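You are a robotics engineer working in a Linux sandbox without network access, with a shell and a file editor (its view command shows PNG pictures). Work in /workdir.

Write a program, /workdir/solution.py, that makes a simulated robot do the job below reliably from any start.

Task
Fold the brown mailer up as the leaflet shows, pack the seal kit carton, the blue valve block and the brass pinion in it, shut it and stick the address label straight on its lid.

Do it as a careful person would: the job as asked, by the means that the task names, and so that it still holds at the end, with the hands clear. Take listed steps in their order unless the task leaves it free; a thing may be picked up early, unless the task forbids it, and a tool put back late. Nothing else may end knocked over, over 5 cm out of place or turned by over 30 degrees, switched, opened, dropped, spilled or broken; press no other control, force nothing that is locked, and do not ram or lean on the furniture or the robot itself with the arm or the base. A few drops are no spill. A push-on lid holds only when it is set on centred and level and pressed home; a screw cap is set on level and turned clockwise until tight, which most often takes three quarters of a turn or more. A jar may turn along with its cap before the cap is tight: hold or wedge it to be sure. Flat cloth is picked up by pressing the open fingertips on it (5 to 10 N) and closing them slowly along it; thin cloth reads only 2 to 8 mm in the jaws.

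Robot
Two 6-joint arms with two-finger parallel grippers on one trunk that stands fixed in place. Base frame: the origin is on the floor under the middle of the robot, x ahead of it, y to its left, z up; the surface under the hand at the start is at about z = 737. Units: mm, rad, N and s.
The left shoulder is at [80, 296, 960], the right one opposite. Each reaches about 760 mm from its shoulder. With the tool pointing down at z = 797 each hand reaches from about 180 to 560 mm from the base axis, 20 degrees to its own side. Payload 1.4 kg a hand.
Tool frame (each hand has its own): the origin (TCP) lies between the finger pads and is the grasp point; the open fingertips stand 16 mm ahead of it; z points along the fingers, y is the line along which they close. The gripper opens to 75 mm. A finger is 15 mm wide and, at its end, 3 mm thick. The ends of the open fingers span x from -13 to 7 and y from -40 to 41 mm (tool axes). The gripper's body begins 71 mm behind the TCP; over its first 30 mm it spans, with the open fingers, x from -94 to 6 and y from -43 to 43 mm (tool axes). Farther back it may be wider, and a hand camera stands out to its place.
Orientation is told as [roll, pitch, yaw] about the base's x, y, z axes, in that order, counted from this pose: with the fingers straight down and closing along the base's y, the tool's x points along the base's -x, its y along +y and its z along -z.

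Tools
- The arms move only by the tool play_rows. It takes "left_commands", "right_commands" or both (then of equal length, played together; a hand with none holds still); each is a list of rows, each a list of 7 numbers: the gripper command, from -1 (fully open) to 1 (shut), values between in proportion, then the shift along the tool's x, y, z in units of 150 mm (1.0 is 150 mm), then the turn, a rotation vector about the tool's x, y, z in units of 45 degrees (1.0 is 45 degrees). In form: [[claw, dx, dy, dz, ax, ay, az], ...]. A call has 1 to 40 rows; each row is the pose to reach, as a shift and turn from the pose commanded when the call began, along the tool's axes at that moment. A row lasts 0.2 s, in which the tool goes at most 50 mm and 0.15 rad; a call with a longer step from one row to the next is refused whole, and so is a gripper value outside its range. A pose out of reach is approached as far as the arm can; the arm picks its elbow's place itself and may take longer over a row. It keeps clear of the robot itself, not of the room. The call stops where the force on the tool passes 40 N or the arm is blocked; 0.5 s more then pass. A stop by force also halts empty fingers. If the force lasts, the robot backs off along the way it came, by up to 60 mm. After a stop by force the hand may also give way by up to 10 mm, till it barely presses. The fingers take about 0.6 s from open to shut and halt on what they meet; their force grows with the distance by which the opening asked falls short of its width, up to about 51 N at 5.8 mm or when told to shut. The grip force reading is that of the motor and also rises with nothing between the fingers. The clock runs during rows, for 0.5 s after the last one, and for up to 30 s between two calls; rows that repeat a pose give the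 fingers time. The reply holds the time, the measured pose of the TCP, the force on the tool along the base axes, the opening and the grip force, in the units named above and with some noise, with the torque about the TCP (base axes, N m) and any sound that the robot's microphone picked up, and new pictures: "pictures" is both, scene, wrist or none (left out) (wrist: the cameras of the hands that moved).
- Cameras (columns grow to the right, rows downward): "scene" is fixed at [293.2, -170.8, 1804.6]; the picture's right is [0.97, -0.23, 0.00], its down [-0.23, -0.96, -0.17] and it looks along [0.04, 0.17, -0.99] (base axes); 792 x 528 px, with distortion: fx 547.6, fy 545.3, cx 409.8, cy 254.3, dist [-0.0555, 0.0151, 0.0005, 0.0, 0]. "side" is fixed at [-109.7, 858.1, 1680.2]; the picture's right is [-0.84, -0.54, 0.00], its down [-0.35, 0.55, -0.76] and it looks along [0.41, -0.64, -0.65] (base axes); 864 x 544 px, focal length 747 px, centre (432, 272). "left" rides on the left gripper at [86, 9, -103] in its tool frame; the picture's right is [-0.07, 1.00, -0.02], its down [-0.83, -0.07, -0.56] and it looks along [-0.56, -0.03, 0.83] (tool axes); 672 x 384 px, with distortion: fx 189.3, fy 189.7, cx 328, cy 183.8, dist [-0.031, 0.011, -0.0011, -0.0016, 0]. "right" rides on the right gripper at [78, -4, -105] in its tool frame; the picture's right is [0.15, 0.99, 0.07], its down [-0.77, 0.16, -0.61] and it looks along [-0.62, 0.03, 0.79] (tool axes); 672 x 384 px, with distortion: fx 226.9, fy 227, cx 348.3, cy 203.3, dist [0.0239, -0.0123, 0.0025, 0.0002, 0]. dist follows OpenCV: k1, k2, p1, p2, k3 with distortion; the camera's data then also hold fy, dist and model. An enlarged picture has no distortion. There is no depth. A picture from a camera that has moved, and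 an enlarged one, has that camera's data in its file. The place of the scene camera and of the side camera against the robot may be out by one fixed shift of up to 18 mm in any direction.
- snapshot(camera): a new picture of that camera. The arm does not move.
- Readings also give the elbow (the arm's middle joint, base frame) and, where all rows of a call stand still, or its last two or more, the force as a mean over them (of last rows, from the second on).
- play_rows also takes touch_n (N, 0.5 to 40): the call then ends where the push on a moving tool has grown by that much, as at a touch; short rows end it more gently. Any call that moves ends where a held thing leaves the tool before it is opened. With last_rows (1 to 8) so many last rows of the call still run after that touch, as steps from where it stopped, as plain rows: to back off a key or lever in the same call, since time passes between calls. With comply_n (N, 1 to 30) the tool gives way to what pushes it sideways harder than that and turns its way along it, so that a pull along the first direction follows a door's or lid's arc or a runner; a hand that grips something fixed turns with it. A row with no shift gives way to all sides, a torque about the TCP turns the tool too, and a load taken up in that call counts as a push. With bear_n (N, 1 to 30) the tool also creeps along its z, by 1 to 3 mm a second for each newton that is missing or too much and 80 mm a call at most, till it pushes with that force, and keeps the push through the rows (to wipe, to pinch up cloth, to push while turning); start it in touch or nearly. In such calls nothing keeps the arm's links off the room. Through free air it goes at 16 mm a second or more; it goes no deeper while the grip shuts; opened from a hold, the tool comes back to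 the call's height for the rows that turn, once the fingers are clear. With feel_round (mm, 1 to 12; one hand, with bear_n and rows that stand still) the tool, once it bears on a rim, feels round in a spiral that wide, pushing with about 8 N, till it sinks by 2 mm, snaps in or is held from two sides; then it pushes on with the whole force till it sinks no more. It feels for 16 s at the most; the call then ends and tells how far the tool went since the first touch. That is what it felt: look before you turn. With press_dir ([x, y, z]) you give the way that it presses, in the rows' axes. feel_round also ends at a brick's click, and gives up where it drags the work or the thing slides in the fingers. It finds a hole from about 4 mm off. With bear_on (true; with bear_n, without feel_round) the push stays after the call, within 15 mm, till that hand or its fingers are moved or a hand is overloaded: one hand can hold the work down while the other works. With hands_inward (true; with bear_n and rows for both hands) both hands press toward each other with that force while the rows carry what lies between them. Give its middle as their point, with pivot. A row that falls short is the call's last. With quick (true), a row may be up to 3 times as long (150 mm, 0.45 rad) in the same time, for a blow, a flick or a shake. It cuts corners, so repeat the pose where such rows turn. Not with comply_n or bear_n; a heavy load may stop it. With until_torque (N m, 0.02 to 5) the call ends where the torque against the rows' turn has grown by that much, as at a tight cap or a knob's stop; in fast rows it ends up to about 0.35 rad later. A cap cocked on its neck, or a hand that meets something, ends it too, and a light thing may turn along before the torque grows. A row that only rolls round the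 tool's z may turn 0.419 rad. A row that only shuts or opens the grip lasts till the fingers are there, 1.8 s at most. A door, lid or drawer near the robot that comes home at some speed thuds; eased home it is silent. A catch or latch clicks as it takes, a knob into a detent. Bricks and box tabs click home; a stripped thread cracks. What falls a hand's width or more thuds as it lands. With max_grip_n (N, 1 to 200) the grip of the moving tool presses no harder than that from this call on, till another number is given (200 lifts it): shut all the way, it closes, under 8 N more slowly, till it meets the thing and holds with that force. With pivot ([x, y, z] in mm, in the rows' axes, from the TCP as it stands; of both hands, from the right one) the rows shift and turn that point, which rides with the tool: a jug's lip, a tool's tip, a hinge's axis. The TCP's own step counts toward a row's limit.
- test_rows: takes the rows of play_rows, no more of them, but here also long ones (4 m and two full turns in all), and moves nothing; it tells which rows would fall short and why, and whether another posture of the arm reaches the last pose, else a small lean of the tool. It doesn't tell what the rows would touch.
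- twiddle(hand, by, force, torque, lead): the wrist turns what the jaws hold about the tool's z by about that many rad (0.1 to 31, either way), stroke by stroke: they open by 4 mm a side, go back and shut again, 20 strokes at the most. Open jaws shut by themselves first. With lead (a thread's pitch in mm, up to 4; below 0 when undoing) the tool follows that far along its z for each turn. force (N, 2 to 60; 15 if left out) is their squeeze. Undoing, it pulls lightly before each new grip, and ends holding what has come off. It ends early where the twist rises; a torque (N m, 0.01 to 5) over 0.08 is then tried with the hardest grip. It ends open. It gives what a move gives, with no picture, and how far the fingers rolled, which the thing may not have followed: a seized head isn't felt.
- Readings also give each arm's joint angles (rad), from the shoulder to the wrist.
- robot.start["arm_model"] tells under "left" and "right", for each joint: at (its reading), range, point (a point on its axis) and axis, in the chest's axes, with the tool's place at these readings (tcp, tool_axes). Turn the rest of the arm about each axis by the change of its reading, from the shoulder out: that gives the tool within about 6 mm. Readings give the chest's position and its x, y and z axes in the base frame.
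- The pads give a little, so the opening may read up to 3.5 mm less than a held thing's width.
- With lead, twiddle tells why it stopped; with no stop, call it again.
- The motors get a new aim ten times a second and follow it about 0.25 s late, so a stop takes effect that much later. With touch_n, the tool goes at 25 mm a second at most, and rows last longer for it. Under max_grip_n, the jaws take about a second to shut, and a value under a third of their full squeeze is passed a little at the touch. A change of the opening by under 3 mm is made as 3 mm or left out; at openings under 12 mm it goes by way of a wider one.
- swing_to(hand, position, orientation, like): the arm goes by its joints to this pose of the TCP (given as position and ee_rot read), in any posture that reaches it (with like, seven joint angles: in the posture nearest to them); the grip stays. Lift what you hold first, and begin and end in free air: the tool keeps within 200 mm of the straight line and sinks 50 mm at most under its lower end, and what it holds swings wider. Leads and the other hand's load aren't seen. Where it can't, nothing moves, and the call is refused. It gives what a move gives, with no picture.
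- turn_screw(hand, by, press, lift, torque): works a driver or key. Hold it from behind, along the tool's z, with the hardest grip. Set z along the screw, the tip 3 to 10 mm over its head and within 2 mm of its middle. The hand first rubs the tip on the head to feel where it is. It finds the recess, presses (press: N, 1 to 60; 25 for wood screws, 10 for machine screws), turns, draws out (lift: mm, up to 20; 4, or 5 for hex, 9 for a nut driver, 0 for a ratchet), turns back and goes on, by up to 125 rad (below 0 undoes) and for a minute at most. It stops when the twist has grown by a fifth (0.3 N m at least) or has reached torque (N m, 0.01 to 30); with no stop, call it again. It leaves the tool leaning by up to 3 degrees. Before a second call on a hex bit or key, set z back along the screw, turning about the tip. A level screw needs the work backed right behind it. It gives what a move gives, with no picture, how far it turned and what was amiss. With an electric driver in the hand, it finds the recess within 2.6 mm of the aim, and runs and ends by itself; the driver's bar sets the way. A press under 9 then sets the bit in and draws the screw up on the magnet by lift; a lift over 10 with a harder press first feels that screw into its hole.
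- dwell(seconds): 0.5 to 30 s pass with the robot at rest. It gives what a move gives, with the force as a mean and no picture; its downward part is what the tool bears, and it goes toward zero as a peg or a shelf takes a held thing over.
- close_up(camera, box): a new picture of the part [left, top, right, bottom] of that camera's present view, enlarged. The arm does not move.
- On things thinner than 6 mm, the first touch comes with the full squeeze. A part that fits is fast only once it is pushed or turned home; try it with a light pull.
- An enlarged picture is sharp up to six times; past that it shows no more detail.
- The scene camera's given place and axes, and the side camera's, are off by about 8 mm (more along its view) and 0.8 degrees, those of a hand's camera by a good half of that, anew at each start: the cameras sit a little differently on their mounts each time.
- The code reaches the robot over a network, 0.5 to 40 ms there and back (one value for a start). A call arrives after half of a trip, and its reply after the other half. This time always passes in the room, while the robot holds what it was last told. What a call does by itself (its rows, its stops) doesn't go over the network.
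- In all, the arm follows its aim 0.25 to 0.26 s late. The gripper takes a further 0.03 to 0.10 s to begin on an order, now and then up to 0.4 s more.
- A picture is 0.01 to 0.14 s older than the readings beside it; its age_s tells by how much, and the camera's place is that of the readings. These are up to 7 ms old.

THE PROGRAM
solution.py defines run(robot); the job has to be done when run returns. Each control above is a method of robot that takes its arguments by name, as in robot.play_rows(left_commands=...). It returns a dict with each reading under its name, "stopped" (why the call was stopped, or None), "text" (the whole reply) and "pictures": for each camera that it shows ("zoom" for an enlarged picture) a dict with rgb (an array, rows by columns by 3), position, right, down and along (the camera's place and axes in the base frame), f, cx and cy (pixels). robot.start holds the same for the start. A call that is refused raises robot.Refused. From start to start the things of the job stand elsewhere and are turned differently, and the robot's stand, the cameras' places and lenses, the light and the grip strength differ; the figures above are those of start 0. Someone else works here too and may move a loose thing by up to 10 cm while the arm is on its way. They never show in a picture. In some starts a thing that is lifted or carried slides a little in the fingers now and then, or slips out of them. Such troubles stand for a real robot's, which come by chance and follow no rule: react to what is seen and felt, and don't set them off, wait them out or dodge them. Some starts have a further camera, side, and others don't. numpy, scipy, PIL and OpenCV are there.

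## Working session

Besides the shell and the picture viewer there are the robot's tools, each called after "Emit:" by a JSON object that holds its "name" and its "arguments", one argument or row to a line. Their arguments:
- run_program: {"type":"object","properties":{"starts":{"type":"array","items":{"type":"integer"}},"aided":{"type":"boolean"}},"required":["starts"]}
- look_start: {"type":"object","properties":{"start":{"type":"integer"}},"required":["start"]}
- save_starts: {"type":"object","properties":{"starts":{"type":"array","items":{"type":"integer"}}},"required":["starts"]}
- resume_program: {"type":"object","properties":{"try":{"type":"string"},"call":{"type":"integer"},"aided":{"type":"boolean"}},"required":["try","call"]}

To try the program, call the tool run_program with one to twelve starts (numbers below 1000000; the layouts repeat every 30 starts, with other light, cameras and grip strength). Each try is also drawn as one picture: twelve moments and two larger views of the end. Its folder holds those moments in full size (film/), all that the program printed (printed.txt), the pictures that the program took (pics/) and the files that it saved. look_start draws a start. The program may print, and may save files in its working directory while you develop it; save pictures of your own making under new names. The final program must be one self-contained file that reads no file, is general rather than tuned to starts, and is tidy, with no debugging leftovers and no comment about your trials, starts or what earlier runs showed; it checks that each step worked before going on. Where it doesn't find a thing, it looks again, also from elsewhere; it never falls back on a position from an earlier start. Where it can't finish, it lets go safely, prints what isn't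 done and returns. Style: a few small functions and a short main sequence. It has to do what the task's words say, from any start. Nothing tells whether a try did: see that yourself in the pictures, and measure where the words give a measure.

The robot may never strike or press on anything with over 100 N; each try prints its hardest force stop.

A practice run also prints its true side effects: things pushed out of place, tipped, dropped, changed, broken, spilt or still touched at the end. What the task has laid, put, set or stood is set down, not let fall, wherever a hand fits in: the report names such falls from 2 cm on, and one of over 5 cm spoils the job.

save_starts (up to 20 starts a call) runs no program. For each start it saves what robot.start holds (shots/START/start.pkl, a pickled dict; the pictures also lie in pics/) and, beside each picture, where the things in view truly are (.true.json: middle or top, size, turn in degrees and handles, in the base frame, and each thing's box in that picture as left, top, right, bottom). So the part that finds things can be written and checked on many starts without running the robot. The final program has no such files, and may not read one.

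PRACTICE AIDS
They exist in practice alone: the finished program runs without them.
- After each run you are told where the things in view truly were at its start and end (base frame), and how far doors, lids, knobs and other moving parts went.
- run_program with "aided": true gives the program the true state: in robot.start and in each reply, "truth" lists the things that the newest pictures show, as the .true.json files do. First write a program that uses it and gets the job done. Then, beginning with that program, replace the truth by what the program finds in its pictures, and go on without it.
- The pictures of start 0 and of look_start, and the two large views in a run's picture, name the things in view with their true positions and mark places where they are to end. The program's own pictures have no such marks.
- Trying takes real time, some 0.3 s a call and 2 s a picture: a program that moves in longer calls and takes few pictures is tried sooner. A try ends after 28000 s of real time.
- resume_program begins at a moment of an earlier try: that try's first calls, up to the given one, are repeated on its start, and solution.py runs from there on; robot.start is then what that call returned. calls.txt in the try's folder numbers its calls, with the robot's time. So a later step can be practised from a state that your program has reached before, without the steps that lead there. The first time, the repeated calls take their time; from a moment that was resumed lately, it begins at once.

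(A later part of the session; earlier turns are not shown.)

```bash
cd /workdir && cat src/pack.py src/shut.py src/label.py src/main.py
```

```text
# ---------------------------------------------------------------- the parts

# Width between the jaws, grip force, and the y and heading of the part's place in the box.
PARTS = {"carton": (46, 8, -44, 0), "block": (32, 25, 49, 0), "pinion": (35, 25, 6, -80)}
LEAN = 30


def best_grip(bench, name, leans, blocks, onward=()):
    """The hand's axes for taking a part and going on along some waypoints, and the room that they leave it."""
    place, heading = bench.parts[name]
    turns = range(0, 360, 30 if name == "pinion" else 180)
    grips = [spin((heading + turn) * Z) @ leaning(lean, 0) for lean in leans for turn in turns]
    return bench.easiest(bench.left, grips, lambda R: [to(bench.above(bench.left, place + 70 * Z), R, 75), to(place + 70 * Z), to(place), *onward], 25, bench.blocks + blocks)


def way_in(box, name):
    """Low waypoints from a part's place to the box's left side."""
    return [to(box(30, 330, 30)), to(box(0, 250, 30), box.R @ spin(PARTS[name][3] * Z) @ leaning(LEAN, 0))]


def packing_grip(bench, name, box):
    return best_grip(bench, name, [LEAN], upright(box), way_in(box, name))


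def upright(box):
    """The blocks that the tray and its raised lid take."""
    return [(box(0, 0, 0), box.pose[3], (70, 110, 76)), (box(106, 0, 0), box.pose[3], (40, 160, 275))]


def holds(bench, name):
    return abs(bench.left.width - PARTS[name][0]) < 9


def pick(bench, name, R):
    """Looks at a part from close by and, if it still lies as it did, takes it. Tells whether the hand has it."""
    hand, (place, heading), (width, force, *_) = bench.left, bench.parts[name], PARTS[name]
    bench.travel(hand, place + 70 * Z, R)
    bench.go(hand, to(gap=75))
    view = bench.view(hand)
    score, *seen = spot(view, PATTERNS[name], place, 40, 40)
    spotted(bench, name, score, *seen, -1); keep(bench, view)  #DEV
    bench.parts[name] = now, turn = seen if score > 0.17 else seek(bench, name)
    turn = 0 if name == "pinion" else (turn - heading + 90) % 180 - 90
    if score <= 0.17 or np.linalg.norm(now - place) > 15 or abs(turn) > 12:
        return False
    bench.go(hand, to(now + 30 * Z, spin(turn * Z) @ R, width + 24), to(now + 2 * Z, speed=60))
    bench.go(hand, to(gap=0, wait=1), max_grip_n=force)
    state(bench, 'grip')  #DEV
    if holds(bench, name):
        bench.go(hand, to(now + 30 * Z, speed=80))
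    if not holds(bench, name):
        release(bench)
    return hand.gap == 0


def release(bench):
    hand = bench.left
    state(bench, 'down')  #DEV
    bench.go(hand, to(gap=min(hand.width + 9, 75), wait=1), to(hand.p + 25 * Z, speed=60))
    bench.go(hand, to(hand.p + 85 * Z), max_grip_n=200)


def distance_to(points, places):
    return cKDTree(np.vstack(points)[:, :2]).query(places[..., :2])[0]


def clearance(bench, places):
    """How far places are from wherever the mailer will come; it may pass more closely than it may lie."""
    lying, passing, pose = [], [], bench.box.pose
    for need in bench.plan.values():
        *between, last = (Mailer(*p)(need.outline) for p in need.route(bench, pose))
        lying, passing, pose = lying + [last], passing + between, need.place
    return np.minimum(distance_to(lying, places), distance_to(passing, places) + 30)


def draw_near(bench, name, blocks):
    """Presses a fingertip on a part that is beyond the hand's grasp, and draws it in."""
    hand, top = bench.left, bench.parts[name][0] + 16 * Z
    out, mailer = unit((top - shoulder(1)) * LEVEL), bench.box(next(iter(bench.plan.values())).outline)
    others = [mailer] + [place for other, (place, _) in bench.parts.items() if other != name]
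    ways = [(top - np.linspace(40, far, 4)[:, None] * (spin(a * Z) @ out), abs(a) / 8 - far / 10)
            for a in range(-70, 71, 10) for far in (80, 110, 140)]
    end = max(ways, key=lambda way: distance_to(others, way[0]).clip(0, 75) @ (1, 1, 1, 3) / 6 - way[1])[0][-1]
    choices = [attitude(toward(-Z, out, lean), np.cross(Z, out)) for lean in range(20, 66, 5)]
    R = bench.easiest(hand, choices, lambda R: [to(top + 30 * Z, R, 0), to(top), to(end)], 8, bench.blocks + blocks)[0]
    bench.travel(hand, top + 70 * Z - 60 * out, R)
    bench.go(hand, to(top + 25 * Z, gap=0), to(top - 2 * Z, speed=50), to(force=-3 * Z))
    state(bench, 'press'); shot(bench, 'far', bench.box.local(top), 150)  #DEV
    bench.go(hand, to(end - 2 * Z, force=-3 * Z, speed=60))
    state(bench, 'drawn')  #DEV
    bench.withdraw(hand)


def free_place(bench, name, blocks):
    """Where the part in the hand can be put out of the way and within easy reach, and the hand's axes there."""
    hand, places = bench.left, ground(vec(380, 420, bench.box.pose[2]), 440, 640, 10).reshape(-1, 3)
    others = [place for other, (place, _) in bench.parts.items() if other != name] + [shoulder(1)]
    turns = np.degrees(np.arctan2(*(places - shoulder(1)).T[1::-1]) - np.arctan2(-hand.R[0, 1], hand.R[1, 1]))
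    R = np.array([spin(turn * Z) @ hand.R for turn in turns])
    free = np.min([clearance(bench, places), bench.inland(places) + 15, distance_to(others, places) - 5,
                   *(8 * room(bench.blocks + blocks, 1, places + up * Z, R, 75) for up in (0, 110))], axis=0)
    best = (free.clip(None, 85) - np.linalg.norm((places - (420, 400, 0)) * LEVEL, axis=1) / 8).argmax()
    log('aside', name, places[best], free[best].round())  #DEV
    return places[best], R[best]


def set_aside(bench, name, blocks):
    """Moves a part to a free place within easy reach."""
    R, spare = best_grip(bench, name, (LEAN, 15, 0, 40, -12), blocks)
    if spare < 4:
        draw_near(bench, name, blocks)
    elif pick(bench, name, R):
        place, R = free_place(bench, name, blocks)
        bench.go(bench.left, to(place + 30 * Z, R), to(place + Z, speed=60))
        release(bench)
    bench.parts[name] = seek(bench, name)


def clear_parts(bench):
    """Sees to it that the parts lie out of the mailer's way, and can be picked up once it stands."""
    for _ in range(12):
        free = clearance(bench, np.array([place for place, _ in bench.parts.values()]))
        amiss = [name for name, spare in zip(bench.parts, free)
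                 if spare < 68 or packing_grip(bench, name, Mailer(*bench.plan["pack the " + name].place))[1] < 6]
        if not amiss:
            break
        set_aside(bench, min(amiss, key=lambda name: np.linalg.norm(bench.parts[name][0] - shoulder(1))), [])


def fetch(bench, name):
    """Picks a part up and brings it beside the box."""
    for _ in range(8):
        R, spare = packing_grip(bench, name, bench.box)
        if spare < 1:
            set_aside(bench, name, upright(bench.box))
        elif pick(bench, name, R):
            bench.go(bench.left, *way_in(bench.box, name))
            if holds(bench, name):
                return
            release(bench)
            bench.parts[name] = seek(bench, name)
    raise Failed(f"the {name} could not be picked up")


def lies_outside(bench, name):
    with suppress(Failed):
        return outside(seek(bench, name)[:1], *upright(bench.box)[0]) > 0


def stow(bench, name):
    hand, (_, _, y, heading) = bench.left, PARTS[name]
    bench.work(hand, to((0, 180, 100), spin(heading * Z) @ leaning(LEAN, 0)), to((0, y, 100)), to((0, y, 35), speed=100))
    short = bench.settle(hand) @ bench.box.R * LEVEL
    bench.work(hand, to(short + (0, y, 3), speed=50))
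    arrived = holds(bench, name)
    release(bench)
    leave(bench, hand, to((0, 170, 125)))
    bench.expect(arrived or not lies_outside(bench, name), f"the {name} slipped out of the fingers")
    bench.parts.pop(name, None)


# ---------------------------------------------------------------- shutting

HINGE, TUCK_GRIP = vec(67.5, 0, 74.5), vec(0, 62, 150)
SIDEWAYS, AWAY = attitude((0, -1, -0.75), Z), attitude((0.3, -1, -0.75), Z - X)


def on_lid(angle, p, R=SIDEWAYS, gap=None, force=0 * X, speed=70, wait=0):
    """A waypoint that is given from the hinge of the upright lid, and tips with the lid by `angle`."""
    turn = spin(-angle * Y)
    return to(HINGE + turn @ p, turn @ R, gap, force, speed, wait)


def hold_tuck(bench, hand):
    p = TUCK_GRIP
    bench.reach(hand, *on_lid(0, p + (0, 90, 60), AWAY)[:2])
    bench.work(hand, to(gap=50), on_lid(0, p + (0, 30, 20), AWAY), on_lid(0, p, spin(-8 * Y) @ SIDEWAYS), on_lid(10, p, gap=0, wait=0.6),
               to(force=-10 * Z))
    state(bench, 'hold')  #DEV


def fold_wing(bench, hand):
    """Swings a wing right round onto the lid, and keeps the two pinched together."""
    def straddle(angle, radius, behind, force):
        ahead, y, _ = radius * toward(Y, X, angle) - 3 * toward(X, -Y, angle)
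        return on_lid(10, vec((behind - ahead) / 2, 97 + y, 88), SIDEWAYS, max(ahead + behind, 0), force * toward(-X, -Y, angle))

    bench.reach(hand, *on_lid(10, vec(20, 220, 130), AWAY)[:2])
    bench.work(hand, to(gap=0), on_lid(10, vec(20, 147, 88)))
    for step in (20, 48, 14, 2.5), (50, 48, 14, 3), (75, 48, 14, 3), (95, 46, 14, 3), (120, 44, 10, 2), (145, 42, 4, 1), (165, 38, 2, 0):
        bench.work(hand, straddle(*step))
        state(bench, step[0])  #DEV
    bench.work(hand, on_lid(10, vec(-2, 61, 88), gap=0, wait=0.6), to(force=-10 * Z))
    state(bench, 'pinch'); shot(bench, 'wing', (30, 0, 130))  #DEV


def crease_tuck(bench):
    """The left hand, which has the tuck flap, bends it while the right one holds the lid."""
    for angle in 25, 50, 76, 76, 55, 35:
        turn = spin(-angle * Y)
        bench.work(bench.left, on_lid(10, 129 * Z + turn @ (TUCK_GRIP - 129 * Z), turn @ SIDEWAYS))
        state(bench, angle)  #DEV
        if angle == 88: shot(bench, 'crease', (30, 0, 160))  #DEV


def leave_lid(bench, hand):
    p = bench.where(hand)
    bench.work(hand, to(p), to(gap=18, wait=0.4), to(p + (0, 55, 10), speed=50), to((30, 230, 200), AWAY))
    state(bench, 'left')  #DEV


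def tuck_in(bench):
    """The right hand bends the tuck flap round while the left one holds the lid; together they bring it in behind the front wall."""
    holder, hand = bench.left, bench.right

    def pushing(lid, tuck, force):
        along, normal = toward(Z, -X, lid + tuck), toward(-X, -Z, lid + tuck)
        R = attitude((np.interp(lid + tuck, (90, 170), (0.1, 0.6)), -0.6, -1), Y)
        return to(HINGE + 129 * toward(Z, -X, lid) + 52 * along - 3 * normal - 24 * Y, R, 0, force * normal, 70)

    def both(lid, tuck, force):
        push = pushing(lid, tuck, force)
        hold = on_lid(lid - 4, vec(-2, 61, 88), force=-push[3] * X - np.interp(lid, (20, 50), (8, 2)) * Z)
        bench.move({hand: [bench.box.placed(hand.sign, *push)], holder: [bench.box.placed(holder.sign, *hold)]})
        state(bench, (lid, tuck))  #DEV

    p, R = pushing(24, 10, 0)[:2]
    bench.work(holder, on_lid(28, vec(-2, 61, 88), force=-6 * Z))
    bench.reach(hand, p + (0, 120, 20), R)
    bench.work(hand, pushing(24, 10, 0))
    for tuck, force in (25, 0), (40, 1), (55, 2.5), (70, 4), (85, 5), (100, 6), (112, 6):
        both(32, tuck, force)
    shot(bench, 'tuck', (0, 0, 140))  #DEV
    bench.expect(np.linalg.norm(hand.p - hand.at) < 25 and bench.meets(hand), "the finger has slipped off the tuck flap")
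    for lid in 44, 54, 60, 66:
        both(lid, 112, 5)
    shot(bench, 'in', (0, 0, 110))  #DEV
    both(66, 85, 0)


def press_shut(bench):
    """The right hand takes the lid over from the left one and presses it home."""
    def top(lid):
        return HINGE + 108 * toward(Z, -X, lid) + 2 * Z

    hand = bench.right
    bench.work(hand, to(top(62) + (-55, 0, 20)), to(top(62) + (-20, 0, 40), attitude((0.2, -0.5, -1), Y)), to(top(62) + 15 * Z), to(top(70), force=-5 * Z, speed=50))
    state(bench, 'top')  #DEV
    bench.go(bench.left, to(gap=12,wait=.4), to(R=spin(6 * bench.box.R[:, 1]) @ bench.left.R))
    for step in (-6, 61, 14), (-8, 80, 20), (-10, 100, 24), (-10, 140, 26):
        bench.work(bench.left, on_lid(66, vec(*step[:2], 88), spin((10+step[1]/10)*Y) @ SIDEWAYS, gap=step[2], speed=40))
        state(bench, step)  #DEV
    bench.work(bench.left, to((30, 230, 200), AWAY))
    shot(bench, 'left', (0, 0, 80))  #DEV
    for lid, force in (70, 3), (78, 4), (86, 5), (90, 8), (90, 15), (90, 22):
        bench.work(hand, to(top(lid), force=-force * Z, speed=40))
        state(bench, (lid, force))  #DEV
    shot(bench, 'pressed', (0, 0, 80))  #DEV
    bench.work(hand, to(bench.where(hand)), to(bench.where(hand) + 20 * Z), to((0, 200, 170), wait=2))
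    shot(bench, 'shut', (0, 0, 80))  #DEV


def shut_lid(bench):
    hold_tuck(bench, bench.left)
    fold_wing(bench, bench.right)
    crease_tuck(bench)
    leave_lid(bench, bench.left)
    fold_wing(bench, bench.left)
    leave_lid(bench, bench.right)
    tuck_in(bench)
    press_shut(bench)
    bench.box.folded(90, "front", "back", "lid", "tuck", "left wing", "right wing")


# ---------------------------------------------------------------- the label

def peeling(label, pitch, side):
    """The near finger bends the overhanging end of the label up against the far one; then the hand peels it off."""
    way = toward(X, Y, label.pose[3])
    R, wide = attitude(toward(way, -Z, pitch), side * np.cross(Z, way)), min(20 / np.cos(np.radians(pitch)), 75)

    def lifting(angle, reach, gap, wait=0):
        return to(label.pose[:3] - 14 * way + reach * toward(-way, Z, angle) - 10 * R[:, 2] / R[2, 2] + finger(R, gap, way), R, gap, speed=15, wait=wait)

    start, shut = lifting(0, 45, wide), lifting(40, 34, 0, 1)
    off = shut[0] + 78 * (way + toward(-way, Z, pitch))
    return [to(start[0] - 20 * R[:, 2] + 65 * Z, R, wide), to(start[0] - 20 * R[:, 2], speed=70, wait=0.4), start,
            lifting(0, 32, wide), lifting(18, 31, wide), lifting(36, 31, wide, 0.4), shut,
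            to(off, speed=22), to(off - 25 * R[:, 2] + 25 * Z, speed=30)]


def label_grip(bench, sides):
    """The pitch of the hand that takes the label and the side that its camera is on; and the room that they leave it."""
    grips = [(pitch, side) for side in sides for pitch in (45, 50, 55, 40, 60, 65, 35, 70)]
    return bench.easiest(bench.right, grips, lambda grip: peeling(bench.label, *grip), 10, BODY)


def nudge_feeder(bench):
    """Pushes the feeder's nearer corner a little way off, so that a hand fits in between the label and the robot."""
    hand, axes, side = bench.right, spin(bench.label.pose[3] * Z), np.copysign(1, bench.label.pose[3])
    start, goal = (bench.label.pose[:3] + axes @ (x, 45 * side, -28) for x in (-36, 16))
    bench.travel(hand, start + 60 * Z, axes @ attitude((0.3, 0, -1), -side * Y))
    bench.go(hand, to(gap=0), to(start, speed=50), to(goal, speed=30))
    for _ in range(8):
        state(bench, 'nudge')  #DEV
        bench.go(hand, to(force=hand.push + (goal - hand.at) @ axes[:, 0] / 10 * axes[:, 0]))
    bench.go(hand, to(goal - 15 * axes[:, 0]))
    find_label(bench)


def on_feeder(view, label):
    """The label is lighter than the table, and the bare feeder darker."""
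    face = ground(10 * X, 60, 50, 3) @ spin(label.pose[3] * Z).T + label.pose[:3]
    table = table_colour(view, ground(label.pose[:3] - 75 * Z, 400, 400, 10))
    log('  feeder', np.nanmedian(sample(view.light, view.pixels(face))) / table.mean())  #DEV
    return np.nanmedian(sample(view.light, view.pixels(face))) > 0.85 * table.mean()


def peel_label(bench):
    find_label(bench)
    hand, label = bench.right, bench.label
    bench.expect(on_feeder(bench.overview(), label), "there is no label on the feeder")
    path = peeling(label, *label_grip(bench, [label.camera_side])[0])
    log('grip', label_grip(bench, [label.camera_side]))  #DEV
    bench.travel(hand, *path[0][:2])
    bench.go(hand, *path[:3])
    short = bench.settle(hand)
    state(bench, 'start')  #DEV
    bench.go(hand, *((p + short, *rest) for p, *rest in path[3:]))
    state(bench, 'peeled')  #DEV
    bench.expect(not on_feeder(bench.view(hand), label), "the label has stayed on the feeder")


def stick_label(bench):
    hand, presser, far = bench.right, bench.left, vec(46, 0, 75)
    R = attitude(toward(X, -Z, 30), Y * bench.label.camera_side * hand.sign)
    bench.reach(hand, far + (-60, 0, 90), R)
    bench.work(hand, to(far + 81 * toward(-X, Z, 47) + 8 * Z, speed=50))
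    short = bench.settle(hand) @ bench.box.R * (1, hand.sign, 1)
    state(bench, 'over')  #DEV
    for a, r in (47, 81), (30, 81), (15, 80), (4, 79):
        bench.work(hand, to(far + short + r * toward(-X, Z, a), speed=30))
        state(bench, a)  #DEV
    R = attitude((0, -0.6, -1), Y)
    bench.reach(presser, vec(25, 60, 170), R)
    bench.work(presser, to((25, 0, 95), gap=0), to((25, 0, 75), force=-6 * Z, speed=40))
    state(bench, 'press')  #DEV
    bench.go(hand, to(hand.p + finger(hand.R, 16, Z), gap=16, wait=0.6))
    state(bench, 'open')  #DEV
    for _ in range(3):
        bench.go(hand, to(hand.p - 15 * bench.box.R[:, 0], speed=20))
        state(bench, 'out')  #DEV
    bench.go(hand, to(hand.p + 40 * Z))
    bench.park(hand)
    let_go(bench, presser)


def rub_label(bench):
    hand = bench.left
    bench.reach(hand, vec(43, 10, 128), attitude((0, -0.6, -1), Y))
    for x in 43, 27, 11, -5, -21, -37:
        bench.work(hand, to((x, 0, 84), gap=0), to((x, 0, 74), force=-6 * Z, speed=40, wait=0.2), to((x, 0, 80)))
    leave(bench, hand, to((0, 50, 130)))


def check_label(bench):
    """Measures the pale patch on the lid."""
    bench.park()
    view, grid = bench.locate(), ground(75 * Z, 124, 170, 1)
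    brown = sample(view.brown, view.pixels(bench.box(grid)))
    pale = ndimage.binary_opening(brown < np.percentile(brown, 85) - 0.25, iterations=3)
    middle, size, turn = cv2.minAreaRect(grid[pale][:, :2].astype("f"))
    log('  pale', np.round(middle, 1), np.round(size), round((turn + 45) % 90 - 45, 1))  #DEV
    bench.expect(np.allclose(sorted(size), (64, 96), atol=10), "the whole label is not to be seen on the lid")
    bench.expect(abs((turn + 45) % 90 - 45) < 6 and np.hypot(*middle) < 15, "the label is not straight and in the middle")


# ---------------------------------------------------------------- the job

SIDES = "right", "left"

# For each step: how the mailer is slid to its place, what is fetched for it, and the ways of doing it.
STEPS = {
    "raise the front wall": (drag, None, [partial(raise_front, side=side) for side in SIDES]),
    "bend the front wall": (drag, None, [partial(bend_front, side=side, y=y) for y in (42, 80) for side in SIDES]),
    **{f"fold the {side} front ear": (shift, None, [partial(fold_front_ear, side=side)]) for side in SIDES[::-1]},
    **{f"fold the {side} back ear": (shift, None, [partial(fold_back_ear, side=side)]) for side in SIDES},
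    "roll the left wall": (shift, None, [partial(first_side, ahead=ahead) for ahead in (0, 30, 60)]),
    "roll the right wall": (shift, None, [second_side]),
    **{"pack the " + name: (shift, partial(fetch, name=name), [partial(stow, name=name)]) for name in PARTS},
    "shut the lid": (shift, None, [shut_lid]),
    "stick the label on": (partial(drag, grip=vec(0, 85, 75)), peel_label, [stick_label]),
    "rub the label down": (partial(drag, grip=vec(0, 85, 75)), None, [rub_label])}


def lay_out(bench):
    """Brings the flat blank to its first place, and has a closer look at it there."""
    clear_parts(bench)
    bench.park()
    bench.locate()
    make_room(bench, next(iter(STEPS)))
    calibrate(bench, bench.box)


def carry_out(bench, name):
    get = STEPS[name][1]
    bench.locate()
    make_room(bench, name)
    if get:
        get(bench)
        bench.locate()
    bench.plan[name].action(bench)
    bench.check_folds()
    del bench.plan[name]


def persist(bench, step, *details):
    """Does a step. If it fails, the hands back off and it is begun anew from how the mailer lies then."""
    before = deepcopy(bench.box.fold)
    for _ in range(2):
        try:  #DEV
            return step(bench, *details)  #DEV
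        except Failed as e:  #DEV
            failure(bench, 'RETRY', e)  #DEV
        #FINAL with suppress(Failed):
        #FINAL     return step(bench, *details)
        bench.retreat()
        bench.box.fold = deepcopy(before)
    step(bench, *details)
```

```bash
cd /workdir && cat src/dev.py exp/peel.py; cat sm lg; cat ed.py; cat bends.py
```

```text
import time, json, pickle, base64, zlib
np.set_printoptions(precision=1, suppress=True, linewidth=200)
RETRUE = True; TRUTH = {}; LAST = {}; CAMS = {}; NPIC = [0]; CALLS = [0]; REPLY = [None]; SOUNDS = []
def log(*a):
    with open('log.txt', 'a') as f: print(*a, file=f)
def short(n): return ''.join(w[0] for w in n.replace('brown mailer ', '').split()).upper()
class Spy:
    def __init__(s, robot):
        s.robot, s.start, s.Refused = robot, robot.start, robot.Refused; s.see(robot.start)
    def see(s, r):
        TRUTH.update({t['name']: t for t in r.get('truth', [])})
        if 't' in r: REPLY[0] = r
        SOUNDS.extend(l for l in r.get('text', '').split('\n') if 'sound' in l.lower() or 'click' in l or 'thud' in l)
        return r
    def __getattr__(s, n):
        def call(**k):
            r = getattr(s.robot, n)(**k); CALLS[0] += 1
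            return s.see(r)
        return call
def true_box():
    m = TRUTH['brown mailer']
    return Mailer(m['centre'][0], m['centre'][1], m['centre'][2] - 1.5, m['yaw'] + 90)
def state(A, tag=''):
    if isinstance(A, Rehearsal): return
    m = TRUTH.get('brown mailer', {})
    loc = A.box.local if A.box else (lambda p: p)
    f = lambda v: ','.join(f'{x:.0f}' for x in v)
    items = {h.side[0]: f"({f(loc(h.at))} e {f(loc(h.p)-loc(h.at))} w{h.width:.0f} F{','.join(f'{x:.1f}' for x in (h.force@A.box.R if A.box else h.force))} N{np.linalg.norm(REPLY[0][h.side+'_ft_force']):.0f})" for h in A.hands}
    for h in A.hands:
        if np.abs(h.at - LAST.get(h.side, 0)).max() < 1.5 and np.abs(h.p - LAST.get(h.side + 'p', 0)).max() < .1: del items[h.side[0]]
        else: LAST[h.side] = h.at; LAST[h.side + 'p'] = h.p
    if m:
        now = np.r_[m['centre'], m['yaw'] + 90, m['tilt']]
        if np.abs(now - LAST.get('m', 0)).max() > 1.5: items['box'] = f(now); LAST['m'] = now
    for k in 'carton', 'block', 'pinion', 'label':
        if NAMES[k] in TRUTH:
            t = TRUTH[NAMES[k]]; now = np.r_[t['centre'], t['yaw'], t['tilt']]
            if np.abs(now - LAST.setdefault('@' + k, now)).max() > 1.5: p, h = gauge(now[:3], now[3]); items[k] = f(np.r_[loc(p), h - A.box.pose[3], now[4]]); LAST['@' + k] = now
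    items.update({short(n): round(t['now']) for n, t in sorted(TRUTH.items()) if 'now' in t and abs(t['now'] - LAST.get(short(n), 0)) > 1.5})
    log(f"[{tag}] {REPLY[0].get('t'):.0f}", ' '.join(f'{k}={v}' for k, v in items.items()), *SOUNDS); SOUNDS.clear()
    LAST.update(items)
def proj(c, P):
    d = np.atleast_2d(P) - c['position']; z = d @ c['along']
    return np.c_[c['cx'] + c['f'] * (d @ c['right']) / z, c['cy'] + c['f'] * (d @ c['down']) / z]
def shot(A, tag='', p=(0, 0, 60), size=260, cam='side'):
    if isinstance(A, Rehearsal): return
    p = A.box(p)
    if cam not in A.robot.start['pictures']: cam = 'scene'
    c = A.robot.start['pictures'][cam]; u = proj(c, p)[0]; r = size * c['f'] / ((p - c['position']) @ c['along']); H, W = c['rgb'].shape[:2]
    box = [int(max(0, u[0] - r)), int(max(0, u[1] - r * .63)), int(min(W, u[0] + r)), int(min(H, u[1] + r * .63))]
    rgb = A.robot.snapshot(camera=cam)['pictures'][cam]['rgb'] if cam in ('left', 'right') else A.robot.close_up(camera=cam, box=box)['pictures']['zoom']['rgb']
    save(rgb, tag)
def save(rgb, tag=''):
    im = np.ascontiguousarray(rgb[:, :, ::-1]); NPIC[0] += 1
    cv2.putText(im, tag, (5, 50), 0, 0.9, (0, 0, 255), 2)
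    cv2.imwrite(f's{NPIC[0]:02d}.jpg', im)
def overlay(view, thing, tag=''):
    im = view.data['rgb'].copy()
    for c, _ in thing.faces():
        P = np.vstack([np.linspace(a, b, 12) for a, b in zip(c, np.roll(c, -1, 0))])
        cv2.polylines(im, [(view.pixels(P) * 16).astype(np.int32)], True, (255, 0, 0), 1, cv2.LINE_AA, 4)
    save(im, tag)
def freeze(o):
    if isinstance(o, (Mailer, Label, Need)): return ('@' + type(o).__name__, freeze(o.__dict__))
    if callable(o): return ('#', o.func.__name__, o.keywords) if isinstance(o, partial) else ('#', o.__name__, {})
    return {k: freeze(v) for k, v in o.items()} if isinstance(o, dict) else o
def thaw(o):
    if isinstance(o, tuple) and isinstance(o[0], str) and o[0][0] == '@':
        n = object.__new__(globals()[o[0][1:]]); n.__dict__.update(thaw(o[1])); return n
    if isinstance(o, tuple) and isinstance(o[0], str) and o[0] == '#': return partial(globals()[o[1]], **o[2])
    return {k: thaw(v) for k, v in o.items()} if isinstance(o, dict) else o
NAMES = dict(mailer='brown mailer', label='address label', carton='seal kit carton', block='blue valve block', pinion='brass pinion')
GAUGE = []; NK = [0]
def gauge(p, h=0):
    if not GAUGE: return np.array(p, float), h
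    T, E = Mailer(*GAUGE[0]), Mailer(*GAUGE[1]); return E(T.local(np.array(p))), h + E.pose[3] - T.pose[3]
def keep(A, *views):
    NK[0] += 1
    if 'DRY' not in globals(): pickle.dump(dict(views=[(v.data, v.hand and v.hand.side, v.reading) for v in views], err={h.side: h.error for h in A.hands}, se=A.scene_error, box=freeze(A.box), truth=TRUTH, gauge=GAUGE, parts=A.parts), open(f'k{NK[0]:02d}.pkl', 'wb'))
def spotted(A, name, score, place, heading, n):
    t = TRUTH.get(NAMES[name]); e = ''
    if t: p, h = gauge(t['centre'], t['yaw']); e = f"err {(place - p)[:2]} {(heading - h + 90) % 360 - 180 if name in ('label', 'mailer') else (heading - h + 90) % 180 - 90:.0f}"
    log(f'  {name} {score:.2f} n{n} {place[:2].round()} {heading:.0f} {e}')
def located(A, view, count, box):
    e = ''
    if TRUTH: T = true_box(); e = f"err {(box.pose - np.append(*gauge(T.pose[:3], T.pose[3])))[[0, 1, 3]]}"
    log(f'  loc k{NK[0]} {count:.2f} {box.pose[[0, 1, 3]].round()} {e}', *(f'{short(k)}={v[0]:.0f}' for k, v in box.fold.items() if v % 90))
    if count < .7: overlay(view, box, f'k{NK[0]}')
def calibrated(A, count, n):
    if TRUTH: GAUGE[:] = true_box().pose, A.box.pose.copy()
    log('  cal', count, n, A.box.pose, TRUTH and GAUGE[1] - GAUGE[0], A.scene_error, *(h.error[:6] for h in A.hands))
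def planned(A):
    out, last = [], None
    for n in A.plan.values():
        at = '(%.0f,%.0f,%.0f)' % tuple(n.place[[0, 1, 3]]); out += [at] * (at != last) + [n.note]; last = at
    log('plan', *out)
def verdict(A):
    if not TRUTH: return
    T = true_box(); L = TRUTH['address label']
    log('VERDICT label', T.local(np.array(L['centre'])), (L['yaw'] + 90 - T.pose[3] + 90) % 180 - 90, L['tilt'], 'lid', T.local(np.array(TRUTH.get('brown mailer lid', L)['centre'])), *(f"{short(n)}={t['now']:.0f}" for n, t in sorted(TRUTH.items()) if 'now' in t and abs(t['now'] - 90) > 3))
def checkpoint(A, name):
    cams = {k: dict(c, rgb=c['rgb'].shape) for k, c in A.robot.start['pictures'].items()}
    rest = freeze({k: v for k, v in A.__dict__.items() if k not in ('robot', 'hands', 'left', 'right', 'heard')})
    open(f'ck_{name}.pkl', 'wb').write(zlib.compress(pickle.dumps(dict(call=CALLS[0], hands=[h.__dict__ for h in A.hands], rest=rest, cams=cams, truth=TRUTH, gauge=GAUGE))))
    log(f'== {name} call {CALLS[0]}')
def run(robot):
    import traceback
    robot = Spy(robot); A = Bench(robot); names = [n for n, _ in STAGES]; first = 0
    if RESUME:
        d = pickle.loads(zlib.decompress(base64.b64decode(RESUME[1]))); first = names.index(RESUME[0]); CALLS[0] = d['call']
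        for h, s in zip(A.hands, d['hands']): h.__dict__.update(s)
        A.__dict__.update(thaw(d['rest'])); TRUTH.update(d['truth']); GAUGE[:] = d['gauge']
        robot.start = dict(robot.start, pictures={k: dict(c, rgb=np.zeros(c['rgb'], np.uint8)) for k, c in d['cams'].items()})
    try:
        for name, step in STAGES[first:]:
            checkpoint(A, name)
            if name == STOP: break
            step(A); state(A, name + ' done')
    except Exception as e:
        failure(A, 'EXC', e)
def failure(A, kind, e):
    import traceback
    log(kind, repr(e)[:130], *[f'{f.name}:{f.lineno}' for f in traceback.extract_tb(e.__traceback__) if f.name not in ('run', 'persist', 'work', 'go', 'move', 'play', 'note', 'expect', '<lambda>')]); state(A, 'exc')
    log(*[l for l in REPLY[0]['text'].split('\n') if 'reach' in l]); shot(A, kind)
STAGES = [('survey', lambda A: persist(A, survey)), ('setup', make_plan), ('layout', lambda A: persist(A, lay_out))] + [(k, lambda A, n=n: persist(A, carry_out, n)) for k, n in zip('front bend earL earR bearR bearL rollL rollR carton block pinion shut label rub'.split(), STEPS)] + [('end', lambda A: (A.park(), A.robot.snapshot(camera='scene'), verdict(A), shot(A, 'end', (0, 0, 74), 150), check_label(A)))]
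def wrench(A, h, about):
    q = joints(h.sign, *h.reading); P, W = chain(h.sign, q)
    w = np.linalg.solve(np.c_[np.cross(W, h.reading[0] - P), W], (joints(h.sign, *h.aim) - q) * STIFFNESS)
    return w[:3] @ A.box.R, (w[3:] + np.cross(h.at - A.box(about), w[:3])) @ A.box.R
def tipshot(A, h, tag='', r=70):
    c = A.robot.snapshot(camera=h.side)['pictures'][h.side]; u = proj(c, h.reading[0])[0]
    save(A.robot.close_up(camera=h.side, box=[int(u[0] - r), int(u[1] - r * .6), int(u[0] + r), int(u[1] + r * .6)])['pictures']['zoom']['rgb'], tag)
def inhand(A):
    h = A.right; t = TRUTH['address label']; p, _ = gauge(t['centre'])
    log('VERDICT in hand', (p - h.at) @ h.axes, t['yaw'] + 90, t['tilt'])
def probe(A):
    A.park(); peel_label(A); h = A.right; inhand(A)
    A.swing(h, vec(380, -100, 900), attitude(toward(X, -Z, 30), Y * A.label.camera_side)); A.robot.snapshot(camera='scene'); inhand(A)
    shot(A, 'held', A.box.local(h.at + 20 * X), 100, 'scene')
STAGES = STAGES[:1] + [('label', probe)]
#!/bin/bash
# sm RUNPREFIX : summary
cd /workdir; date; for d in $(ls -d runs/$1* | sort -V); do echo "# $d: $(grep '^== ' $d/log.txt | tail -n 1), drags $(( $(grep -c '^\[drag' $d/log.txt) / 2 )), lifts $(grep -c '^\[lift' $d/log.txt), presses $(grep -c '^\[sq' $d/log.txt)"; grep -E '^(RETRY|EXC|VERDICT|NOTE)' $d/log.txt | sed 's/  */ /g' | cut -c1-${2:-260}; done
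#!/bin/bash
# lg RUN_startN FROM TO [width]
echo "#### $1"; sed -n "/^== $2 /,/^== $3 /p" /workdir/runs/$1/log.txt | grep -v ' done\]' | sed 's/  */ /g; s/-0\.0/0/g; s/\[ /[/g' | cut -c1-${4:-170}
def edit(name,*pairs):
    f=f'/workdir/src/{name}.py'; s=open(f).read()
    for a,b in zip(pairs[::2],pairs[1::2]):
        assert s.count(a)==1,(name,s.count(a),a); s=s.replace(a,b)
    open(f,'w').write(s)
def redef(name,*defs):
    """replace top-level functions/classes or methods by name"""
    import re
    f=f'/workdir/src/{name}.py'; s=open(f).read()
    for d in defs:
        d=d.strip('\n'); ind=re.match(' *',d)[0]; head=re.match(r' *(def|class) \w+',d)[0]
        m=re.search('^'+head+r'[(:].*\n(('+ind+r' +.*)?\n)*',s,re.M); assert m,head
        tail=m[0][len(m[0].rstrip('\n')):]; s=s[:m.start()]+d+tail+s[m.end():]
    open(f,'w').write(s)
import re,glob,sys
for f in sorted(glob.glob(f'runs/{sys.argv[1]}*/log.txt')):
    st={};row=[];stage='';z0=None;z=0
    for l in open(f):
        if l.startswith('=='):
            stage=l.split()[1]
        if l[:4]=='NOTE' and stage=='bend' and 'force' in l: row.append('STOP'); break
        if l[0]!='[': continue
        st.update({k:int(v) for k,v in re.findall(r' ([A-Z]+)=(-?\d+)',l)})
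        m=re.search(r'box=\S+?,\S+?,(\d+)',l)
        if m: z0=z0 or int(m[1]); z=int(m[1])-z0
        tag=l[1:l.index(']')]; e=f"{st.get('FW',0)}({st.get('LFE',0)},{st.get('RFE',0)})"+'^'*z
        if stage=='front' and tag=='flat': row.append(re.findall(r' ([lr])=',l)[-1]+e)
        if stage=='front' and tag=='front done': row.append(e+' |')
        if stage=='bend' and tag in('95','110','125','140','152'): row.append(e)
        if tag=='bend done': row.append('| '+e)
    print(f[5:-8].replace('start',''),*row)
```

```bash
cd /workdir && python3 bends.py 075; python3 bends.py 074; ./sm 075 200; cat runs/080_start66/log.txt | cut -c1-250
```

```text
075_14 l2(0,0) 8(8,0) | 103(8,0) 115(8,0) 129(0,0) 137(-3,-4) 143(-17,-16) | 87(-21,-20)
075_15 l1(0,0) 7(8,0) | STOP
075_17 r3(0,0) 8(0,8) | 102(0,8) 114(0,8) 128(0,1) 137(-3,-3) 141(-12,-14) | 86(-16,-14)
075_61 r3(0,0) 8(0,8) | 102(0,8) 112(0,8) 128(0,1) 136(-3,-2) 141(-12,-14) | 86(-15,-12)
075_62 l2(0,0) 7(8,0) | 102(8,0) 113(8,0) 128(1,0) 137(-3,-4) 142(-14,-13) | 87(-19,-19)
075_66 l1(0,0) 7(8,0) | 102(8,0) 113(8,0) 129(0,0) 137(-4,-4) 143(-18,-16) | 87(-23,-23)
075_67 l2(0,0) 8(8,0) | 103(8,0) 114(8,0) 130(0,0) 136(-2,-2) 141(-13,-12) | 86(-13,-16)
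075_68 r3(0,0) 8(0,12) | 94(0,12) 100(0,12) 110(0,12) 117(0,12)^^ STOP
075_69 r3(0,0) 8(0,8) | 96(0,8) 109(0,8) 123(0,1) 134(0,1) 138(-5,-4) | 83(-9,-3)
075_70 r3(0,0) 8(0,10) | 101(0,10) 114(0,10)^^ 129(0,0) 136(-2,-2) 140(-10,-11) | 86(-16,-10)
075_76 r3(0,0) 8(0,8) | 102(0,8) 111(0,8) 128(0,1) 135(0,-1) 137(-5,-4) | 83(-8,-3)
075_81 l2(0,0) 7(8,0) | 102(8,0) 112(8,0) 129(1,0) 137(-2,-3) 141(-14,-12) | 86(-15,-17)
074_61 r3(0,0) 8(0,8) | 103(0,8) 112(0,8) STOP
074_62
074_66 r3(0,0) 8(0,8) | 103(0,8) 112(0,8) 129(0,0) 136(-3,-2) 142(-13,-14) | 87(-19,-18)
074_67 l3(0,0) 8(8,0) | 102(8,0) 111(8,0) STOP
074_68 r4(0,0) 8(0,8) | 102(0,8) 110(0,8) 126(0,1) 135(0,-1) 138(-6,-6) | 84(-10,-4)
074_69 r4(0,0) 8(0,8) | 102(0,8) 112(0,8) 126(0,1) 135(0,1) 138(-6,-6) | 84(-11,-5)
074_70 r4(0,0) 8(0,8) | 102(0,8) 114(0,8) 128(0,1) 136(-2,-2) 140(-11,-11) | 85(-13,-9)
074_71 l2(0,0) 8(8,0) | 101(8,0) 111(8,0) 126(1,0) 136(-1,-2) 140(-11,-10) | 86(-12,-14)
074_72 l1(0,0) 7(8,0) | 103(8,0) 115(8,0) 131(0,0) 138(-5,-6) 145(-21,-20) | 89(-29,-29)
074_73 r3(0,0) 8(0,8) | 102(0,8) 111(0,8) 127(0,1) 136(-2,-1) 140(-10,-10) | 85(-12,-8)
074_76 r3(0,0) 8(0,8) | 102(0,8) 108(0,8) 124(0,1) 135(0,1) 137(-4,-4) | 82(-8,-3)
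074_81 l2(0,0) 7(8,0) | 102(8,0) 114(8,0) STOP
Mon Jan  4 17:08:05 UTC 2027
# runs/075_start14: == end call 490, drags 2, lifts 6, presses 2
VERDICT label [-6.1 -6.6 74.5] -1.0 2 lid [ 0. 0. 72.5] LIW=96 LLW=103 LWT=84 RIW=99 RLW=103 RWT=80
# runs/075_start15: == end call 520, drags 4, lifts 6, presses 2
NOTE 7 7 stopped in row 7 (left hand): the force on the tool passed its limit at 40 N (the readings are from after the stop); the commanded pose is now the mea
RETRY Failed('stopped in row 7 (left hand): the force on the tool passed its limit at 40 N (the readings are from after the stop); the c carry_out:1570 bend_front:1027 lift_edge:984
VERDICT label [-4.1 4.2 73.5] -14.0 2 lid [ 0.3 1. 71.5] LIW=102 LLW=103 LWT=77 RIW=95 RLW=103 RWT=85
EXC Failed('the label is not straight and in the middle') check_label:1533
# runs/075_start17: == end call 447, drags 1, lifts 6, presses 2
VERDICT label [-0.3 -4. 74.5] -1.0 2 lid [ 0. 0. 72.5] LIW=99 LLW=103 LWT=80 RIW=99 RLW=103 RWT=80
# runs/075_start61: == end call 512, drags 3, lifts 6, presses 2
VERDICT label [-3.2 -4.4 74.5] 0.0 2 lid [ 1.2 0.7 72.5] LIW=101 LLW=103 LWT=79 RIW=97 RLW=103 RWT=82
# runs/075_start62: == end call 494, drags 2, lifts 6, presses 2
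NOTE 23 23 stopped in row 23 (left hand): the held thing left the tool; the commanded pose is now the measured one
VERDICT label [-2.9 -6.5 73.5] 0.0 2 lid [ 0. 0. 72.5] LIW=100 LLW=103 LWT=80 RLW=103
# runs/075_start66: == label call 433, drags 2, lifts 6, presses 2
NOTE 9 17 stopped in row 9 (right hand): the arm was blocked (arm near the robot's body); the commanded pose is now the measured one
RETRY Failed("stopped in row 9 (right hand): the arm was blocked (arm near the robot's body); the commanded pose is now the measured one carry_out:1568 peel_label:1484
NOTE 1 1 left hand : row 1 (row 1: joint 4 at its end (1 is at the shoulder); short by 11.0 mm and 0.0 rad)
NOTE 6 15 right hand : row 6 (row 6: the arm would meet the robot's body; short by 9.0 mm and 0.0 rad)
NOTE 5 9 right hand : row 5 (row 5: the arm would meet the robot's body; short by 5.0 mm and 0.0 rad)
NOTE 1 4 right hand : row 1 (row 1: the arm would meet the robot's body; short by 3.0 mm and 0.0 rad)
NOTE 2 3 right hand : row 2 (row 2: the arm would meet the robot's body; short by 7.0 mm and 0.0 rad)
NOTE 1 1 right hand : row 1 (row 1: the arm would meet the robot's body; short by 4.0 mm and 0.0 rad)
NOTE 1 1 right hand : row 1 (row 1: the arm would meet the robot's body; short by 27.0 mm and 0.0 rad)
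RETRY Failed('a pose was out of reach') carry_out:1568 peel_label:1485 settle:268
NOTE 9 9 left hand : row 9 (row 9: joint 4 at its end (1 is at the shoulder); short by 6.0 mm and 0.0 rad)
NOTE 6 15 right hand : row 6 (row 6: the arm would meet the robot's body; short by 7.0 mm and 0.0 rad)
NOTE 4 9 right hand : row 4 (row 4: the arm would meet the robot's body; short by 3.0 mm and 0.0 rad)
NOTE 2 5 right hand : row 2 (row 2: the arm would meet the robot's body; short by 6.0 mm and 0.0 rad)
NOTE 2 3 right hand : row 2 (row 2: the arm would meet the robot's body; short by 7.0 mm and 0.0 rad)
NOTE 1 1 right hand : row 1 (row 1: the arm would meet the robot's body; short by 23.0 mm and 0.0 rad)
EXC Failed('a pose was out of reach') carry_out:1568 peel_label:1485 settle:268
# runs/075_start67: == rollR call 324, drags 1, lifts 6, presses 2
NOTE 2 3 stopped in row 2 (right hand): the force on the tool passed its limit at 40 N (the readings are from after the stop); the commanded pose is now the me
RETRY Failed('stopped in row 2 (right hand): the force on the tool passed its limit at 40 N (the readings are from after the stop); the carry_out:1570 second_side:1157 finish_side:1142 press_tabs:1127
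RETRY Failed('the mailer is not to be seen as it should be') carry_out:1565 locate:618
EXC Failed('the mailer is not to be seen as it should be') carry_out:1565 locate:618
# runs/075_start68: == rollL call 323, drags 2, lifts 9, presses 3
RETRY Failed('the fingers are 0 mm apart on the front ear') carry_out:1570 raise_front:1012 pinches:682
NOTE 2 3 stopped in row 2 (left hand): the force on the tool passed its limit at 40 N (the readings are from after the stop); the commanded pose is now the mea
RETRY Failed('stopped in row 2 (left hand): the force on the tool passed its limit at 40 N (the readings are from after the stop); the c carry_out:1570 bend_front:1031
NOTE 7 23 left hand : row 7 (row 7: joint 6 at its end (1 is at the shoulder); short by 26.0 mm and 0.0 rad)
NOTE leave a pose was out of reach
NOTE 9 9 left hand : row 9 (row 9: joint 6 at its end (1 is at the shoulder); short by 8.0 mm and 0.0 rad)
NOTE 2 3 left hand : row 2 (row 2: joint 6 at its end (1 is at the shoulder); short by 12.0 mm and 0.017 rad)
NOTE 2 11 right hand : row 2 (row 2: joint 4 at its end (1 is at the shoulder); short by 2.0 mm and 0.087 rad)
RETRY Failed('the fingers are 30 mm apart on the rolled wall') carry_out:1570 first_side:1152 finish_side:1141 pinches:682
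RETRY Failed('the fingers are 0 mm apart on a wall') carry_out:1566 make_room:899 shift:1165 hold_wall:958 pinches:682
EXC Failed('the mailer is not to be seen as it should be') carry_out:1565 locate:618
# runs/075_start69: == end call 453, drags 2, lifts 6, presses 2
VERDICT label [ 2.4 2.7 73.5] 0.0 2 lid [ 0. 0. 71.5] LIW=101 LLW=103 LWT=79 RIW=99 RLW=103 RWT=80
# runs/075_start70: == end call 472, drags 2, lifts 6, presses 2
VERDICT label [ 4.5 -2.3 74.5] 0.0 2 lid [ 0. 0. 72.5] LIW=98 LLW=103 LWT=82 RIW=98 RLW=103 RWT=81
# runs/075_start76: == end call 508, drags 4, lifts 6, presses 2
NOTE 3 3 left hand : row 3 (row 3: joint 6 at its end (1 is at the shoulder); short by 11.0 mm and 0.017 rad)
VERDICT label [-0.7 1.2 73.5] 0.0 2 lid [ 0. 0. 72.5] LIW=102 LLW=103 LWT=78 RIW=98 RLW=103 RWT=82
# runs/075_start81: == rollR call 320, drags 4, lifts 14, presses 10
NOTE 7 7 right hand : row 7 (row 7: the arm would meet the robot's body; short by 12.0 mm and 0.035 rad)
NOTE 16 16 right hand : row 16 (row 16: the arm would meet the robot's body; short by 4.0 mm and 0.017 rad)
NOTE 7 9 left hand : row 7 (row 7: the arm would meet the robot's body; short by 3.0 mm and 0.0 rad)
NOTE 2 2 left hand : row 2 (row 2: the arm would meet the robot's body; short by 10.0 mm and 0.0 rad)
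RETRY Failed('the fingers are 30 mm apart on the rolled wall') carry_out:1570 second_side:1157 finish_side:1141 pinches:682
RETRY Failed('the fingers are 30 mm apart on the rolled wall') carry_out:1570 second_side:1157 finish_side:1141 pinches:682
EXC Failed('the fingers are 30 mm apart on the rolled wall') carry_out:1570 second_side:1157 finish_side:1141 pinches:682
== survey call 0
  mailer 0.68 n1 [327.  76.] -24 err [ 9.8 -4.4] 0
  cal 3693 13 [320.8  73.7 742.5 -24.7] [ 3.8 -6.3  5.  -0.7] [ 12.2   3.3 -17.9  -0.2   0.2  -0.3] [-0.2 -0.6  0.3 -3.9 -2.9 -2.1] [ 0.5  0.1  0.6  0.6 -2.  -2. ]
  label 0.74 n1 [ 245. -404.] -17 err [1.4 4. ] 2
  label 1.00 n0 [ 246. -406.] -18 err [2.1 2.5] 1
NOTE 1 1 right hand : row 1 (row 1: the arm would meet the robot's body; short by 18.0 mm and 0.0 rad)
RETRY Failed('a pose was out of reach') survey:837 nudge_feeder:1487 travel:668
[exc] 32 l=(-486,290,218 e 0,-1,-1 w75 F-0.2,-0.3,-0.6 N2) r=(103,-511,127 e -1,-5,-20 w75 F10.9,3.3,-22.7 N3) box=317,80,739,-24,0
right hand out of reach, approached as far as the arm can: row 1 (row 1: the arm would meet the robot's body; short by 18.0 mm and 0.0 rad)
NOTE 9 9 left hand : row 9 (row 9: joint 4 at its end (1 is at the shoulder); short by 4.0 mm and 0.0 rad)
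  mailer 0.67 n1 [324.  76.] -25 err [2.8 1.9] -0
  cal 3858 13 [321.4  74.1 741.2 -24.8] [ 4.4 -5.9  3.7 -0.8] [ 14.2   3.7 -19.9  -0.2   0.2  -0.4] [-0.2 -0.5  0.4 -4.3 -2.9 -1.9] [ 0.5  0.2  0.9  0.2 -2.1 -2. ]
  label 0.74 n1 [ 247. -403.] -17 err [2.9 5.1] 2
  label 1.00 n0 [ 246. -405.] -18 err [2.4 2.8] 1
NOTE 1 1 right hand : row 1 (row 1: the arm would meet the robot's body; short by 18.0 mm and 0.0 rad)
RETRY Failed('a pose was out of reach') survey:837 nudge_feeder:1487 travel:668
[exc] 68 r=(104,-511,125 e -2,-4,-18 w75 F9.8,2.9,-20.7 N3)
right hand out of reach, approached as far as the arm can: row 1 (row 1: the arm would meet the robot's body; short by 18.0 mm and 0.0 rad)
NOTE 9 9 left hand : row 9 (row 9: joint 4 at its end (1 is at the shoulder); short by 5.0 mm and 0.0 rad)
  mailer 0.67 n1 [324.  76.] -25 err [2.2 1.5] -0
  cal 3812 13 [321.2  74.4 740.3 -24.8] [ 4.2 -5.6  2.8 -0.8] [ 14.6   4.2 -20.6  -0.2   0.3  -0.4] [-0.  -0.6  0.8 -4.4 -3.  -1.6] [ 0.5  0.4  0.9  0.1 -2.  -1.9]
  label 0.74 n1 [ 245. -403.] -17 err [1.7 4.7] 2
  label 1.00 n0 [ 246. -405.] -18 err [2.4 2.8] 0
NOTE 1 1 right hand : row 1 (row 1: the arm would meet the robot's body; short by 18.0 mm and 0.0 rad)
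EXC Failed('a pose was out of reach') survey:837 nudge_feeder:1487 travel:668
[exc] 103 r=(103,-511,127 e -1,-4,-20 w75 F10.9,3.4,-22.8 N4)
right hand out of reach, approached as far as the arm can: row 1 (row 1: the arm would meet the robot's body; short by 18.0 mm and 0.0 rad)
```

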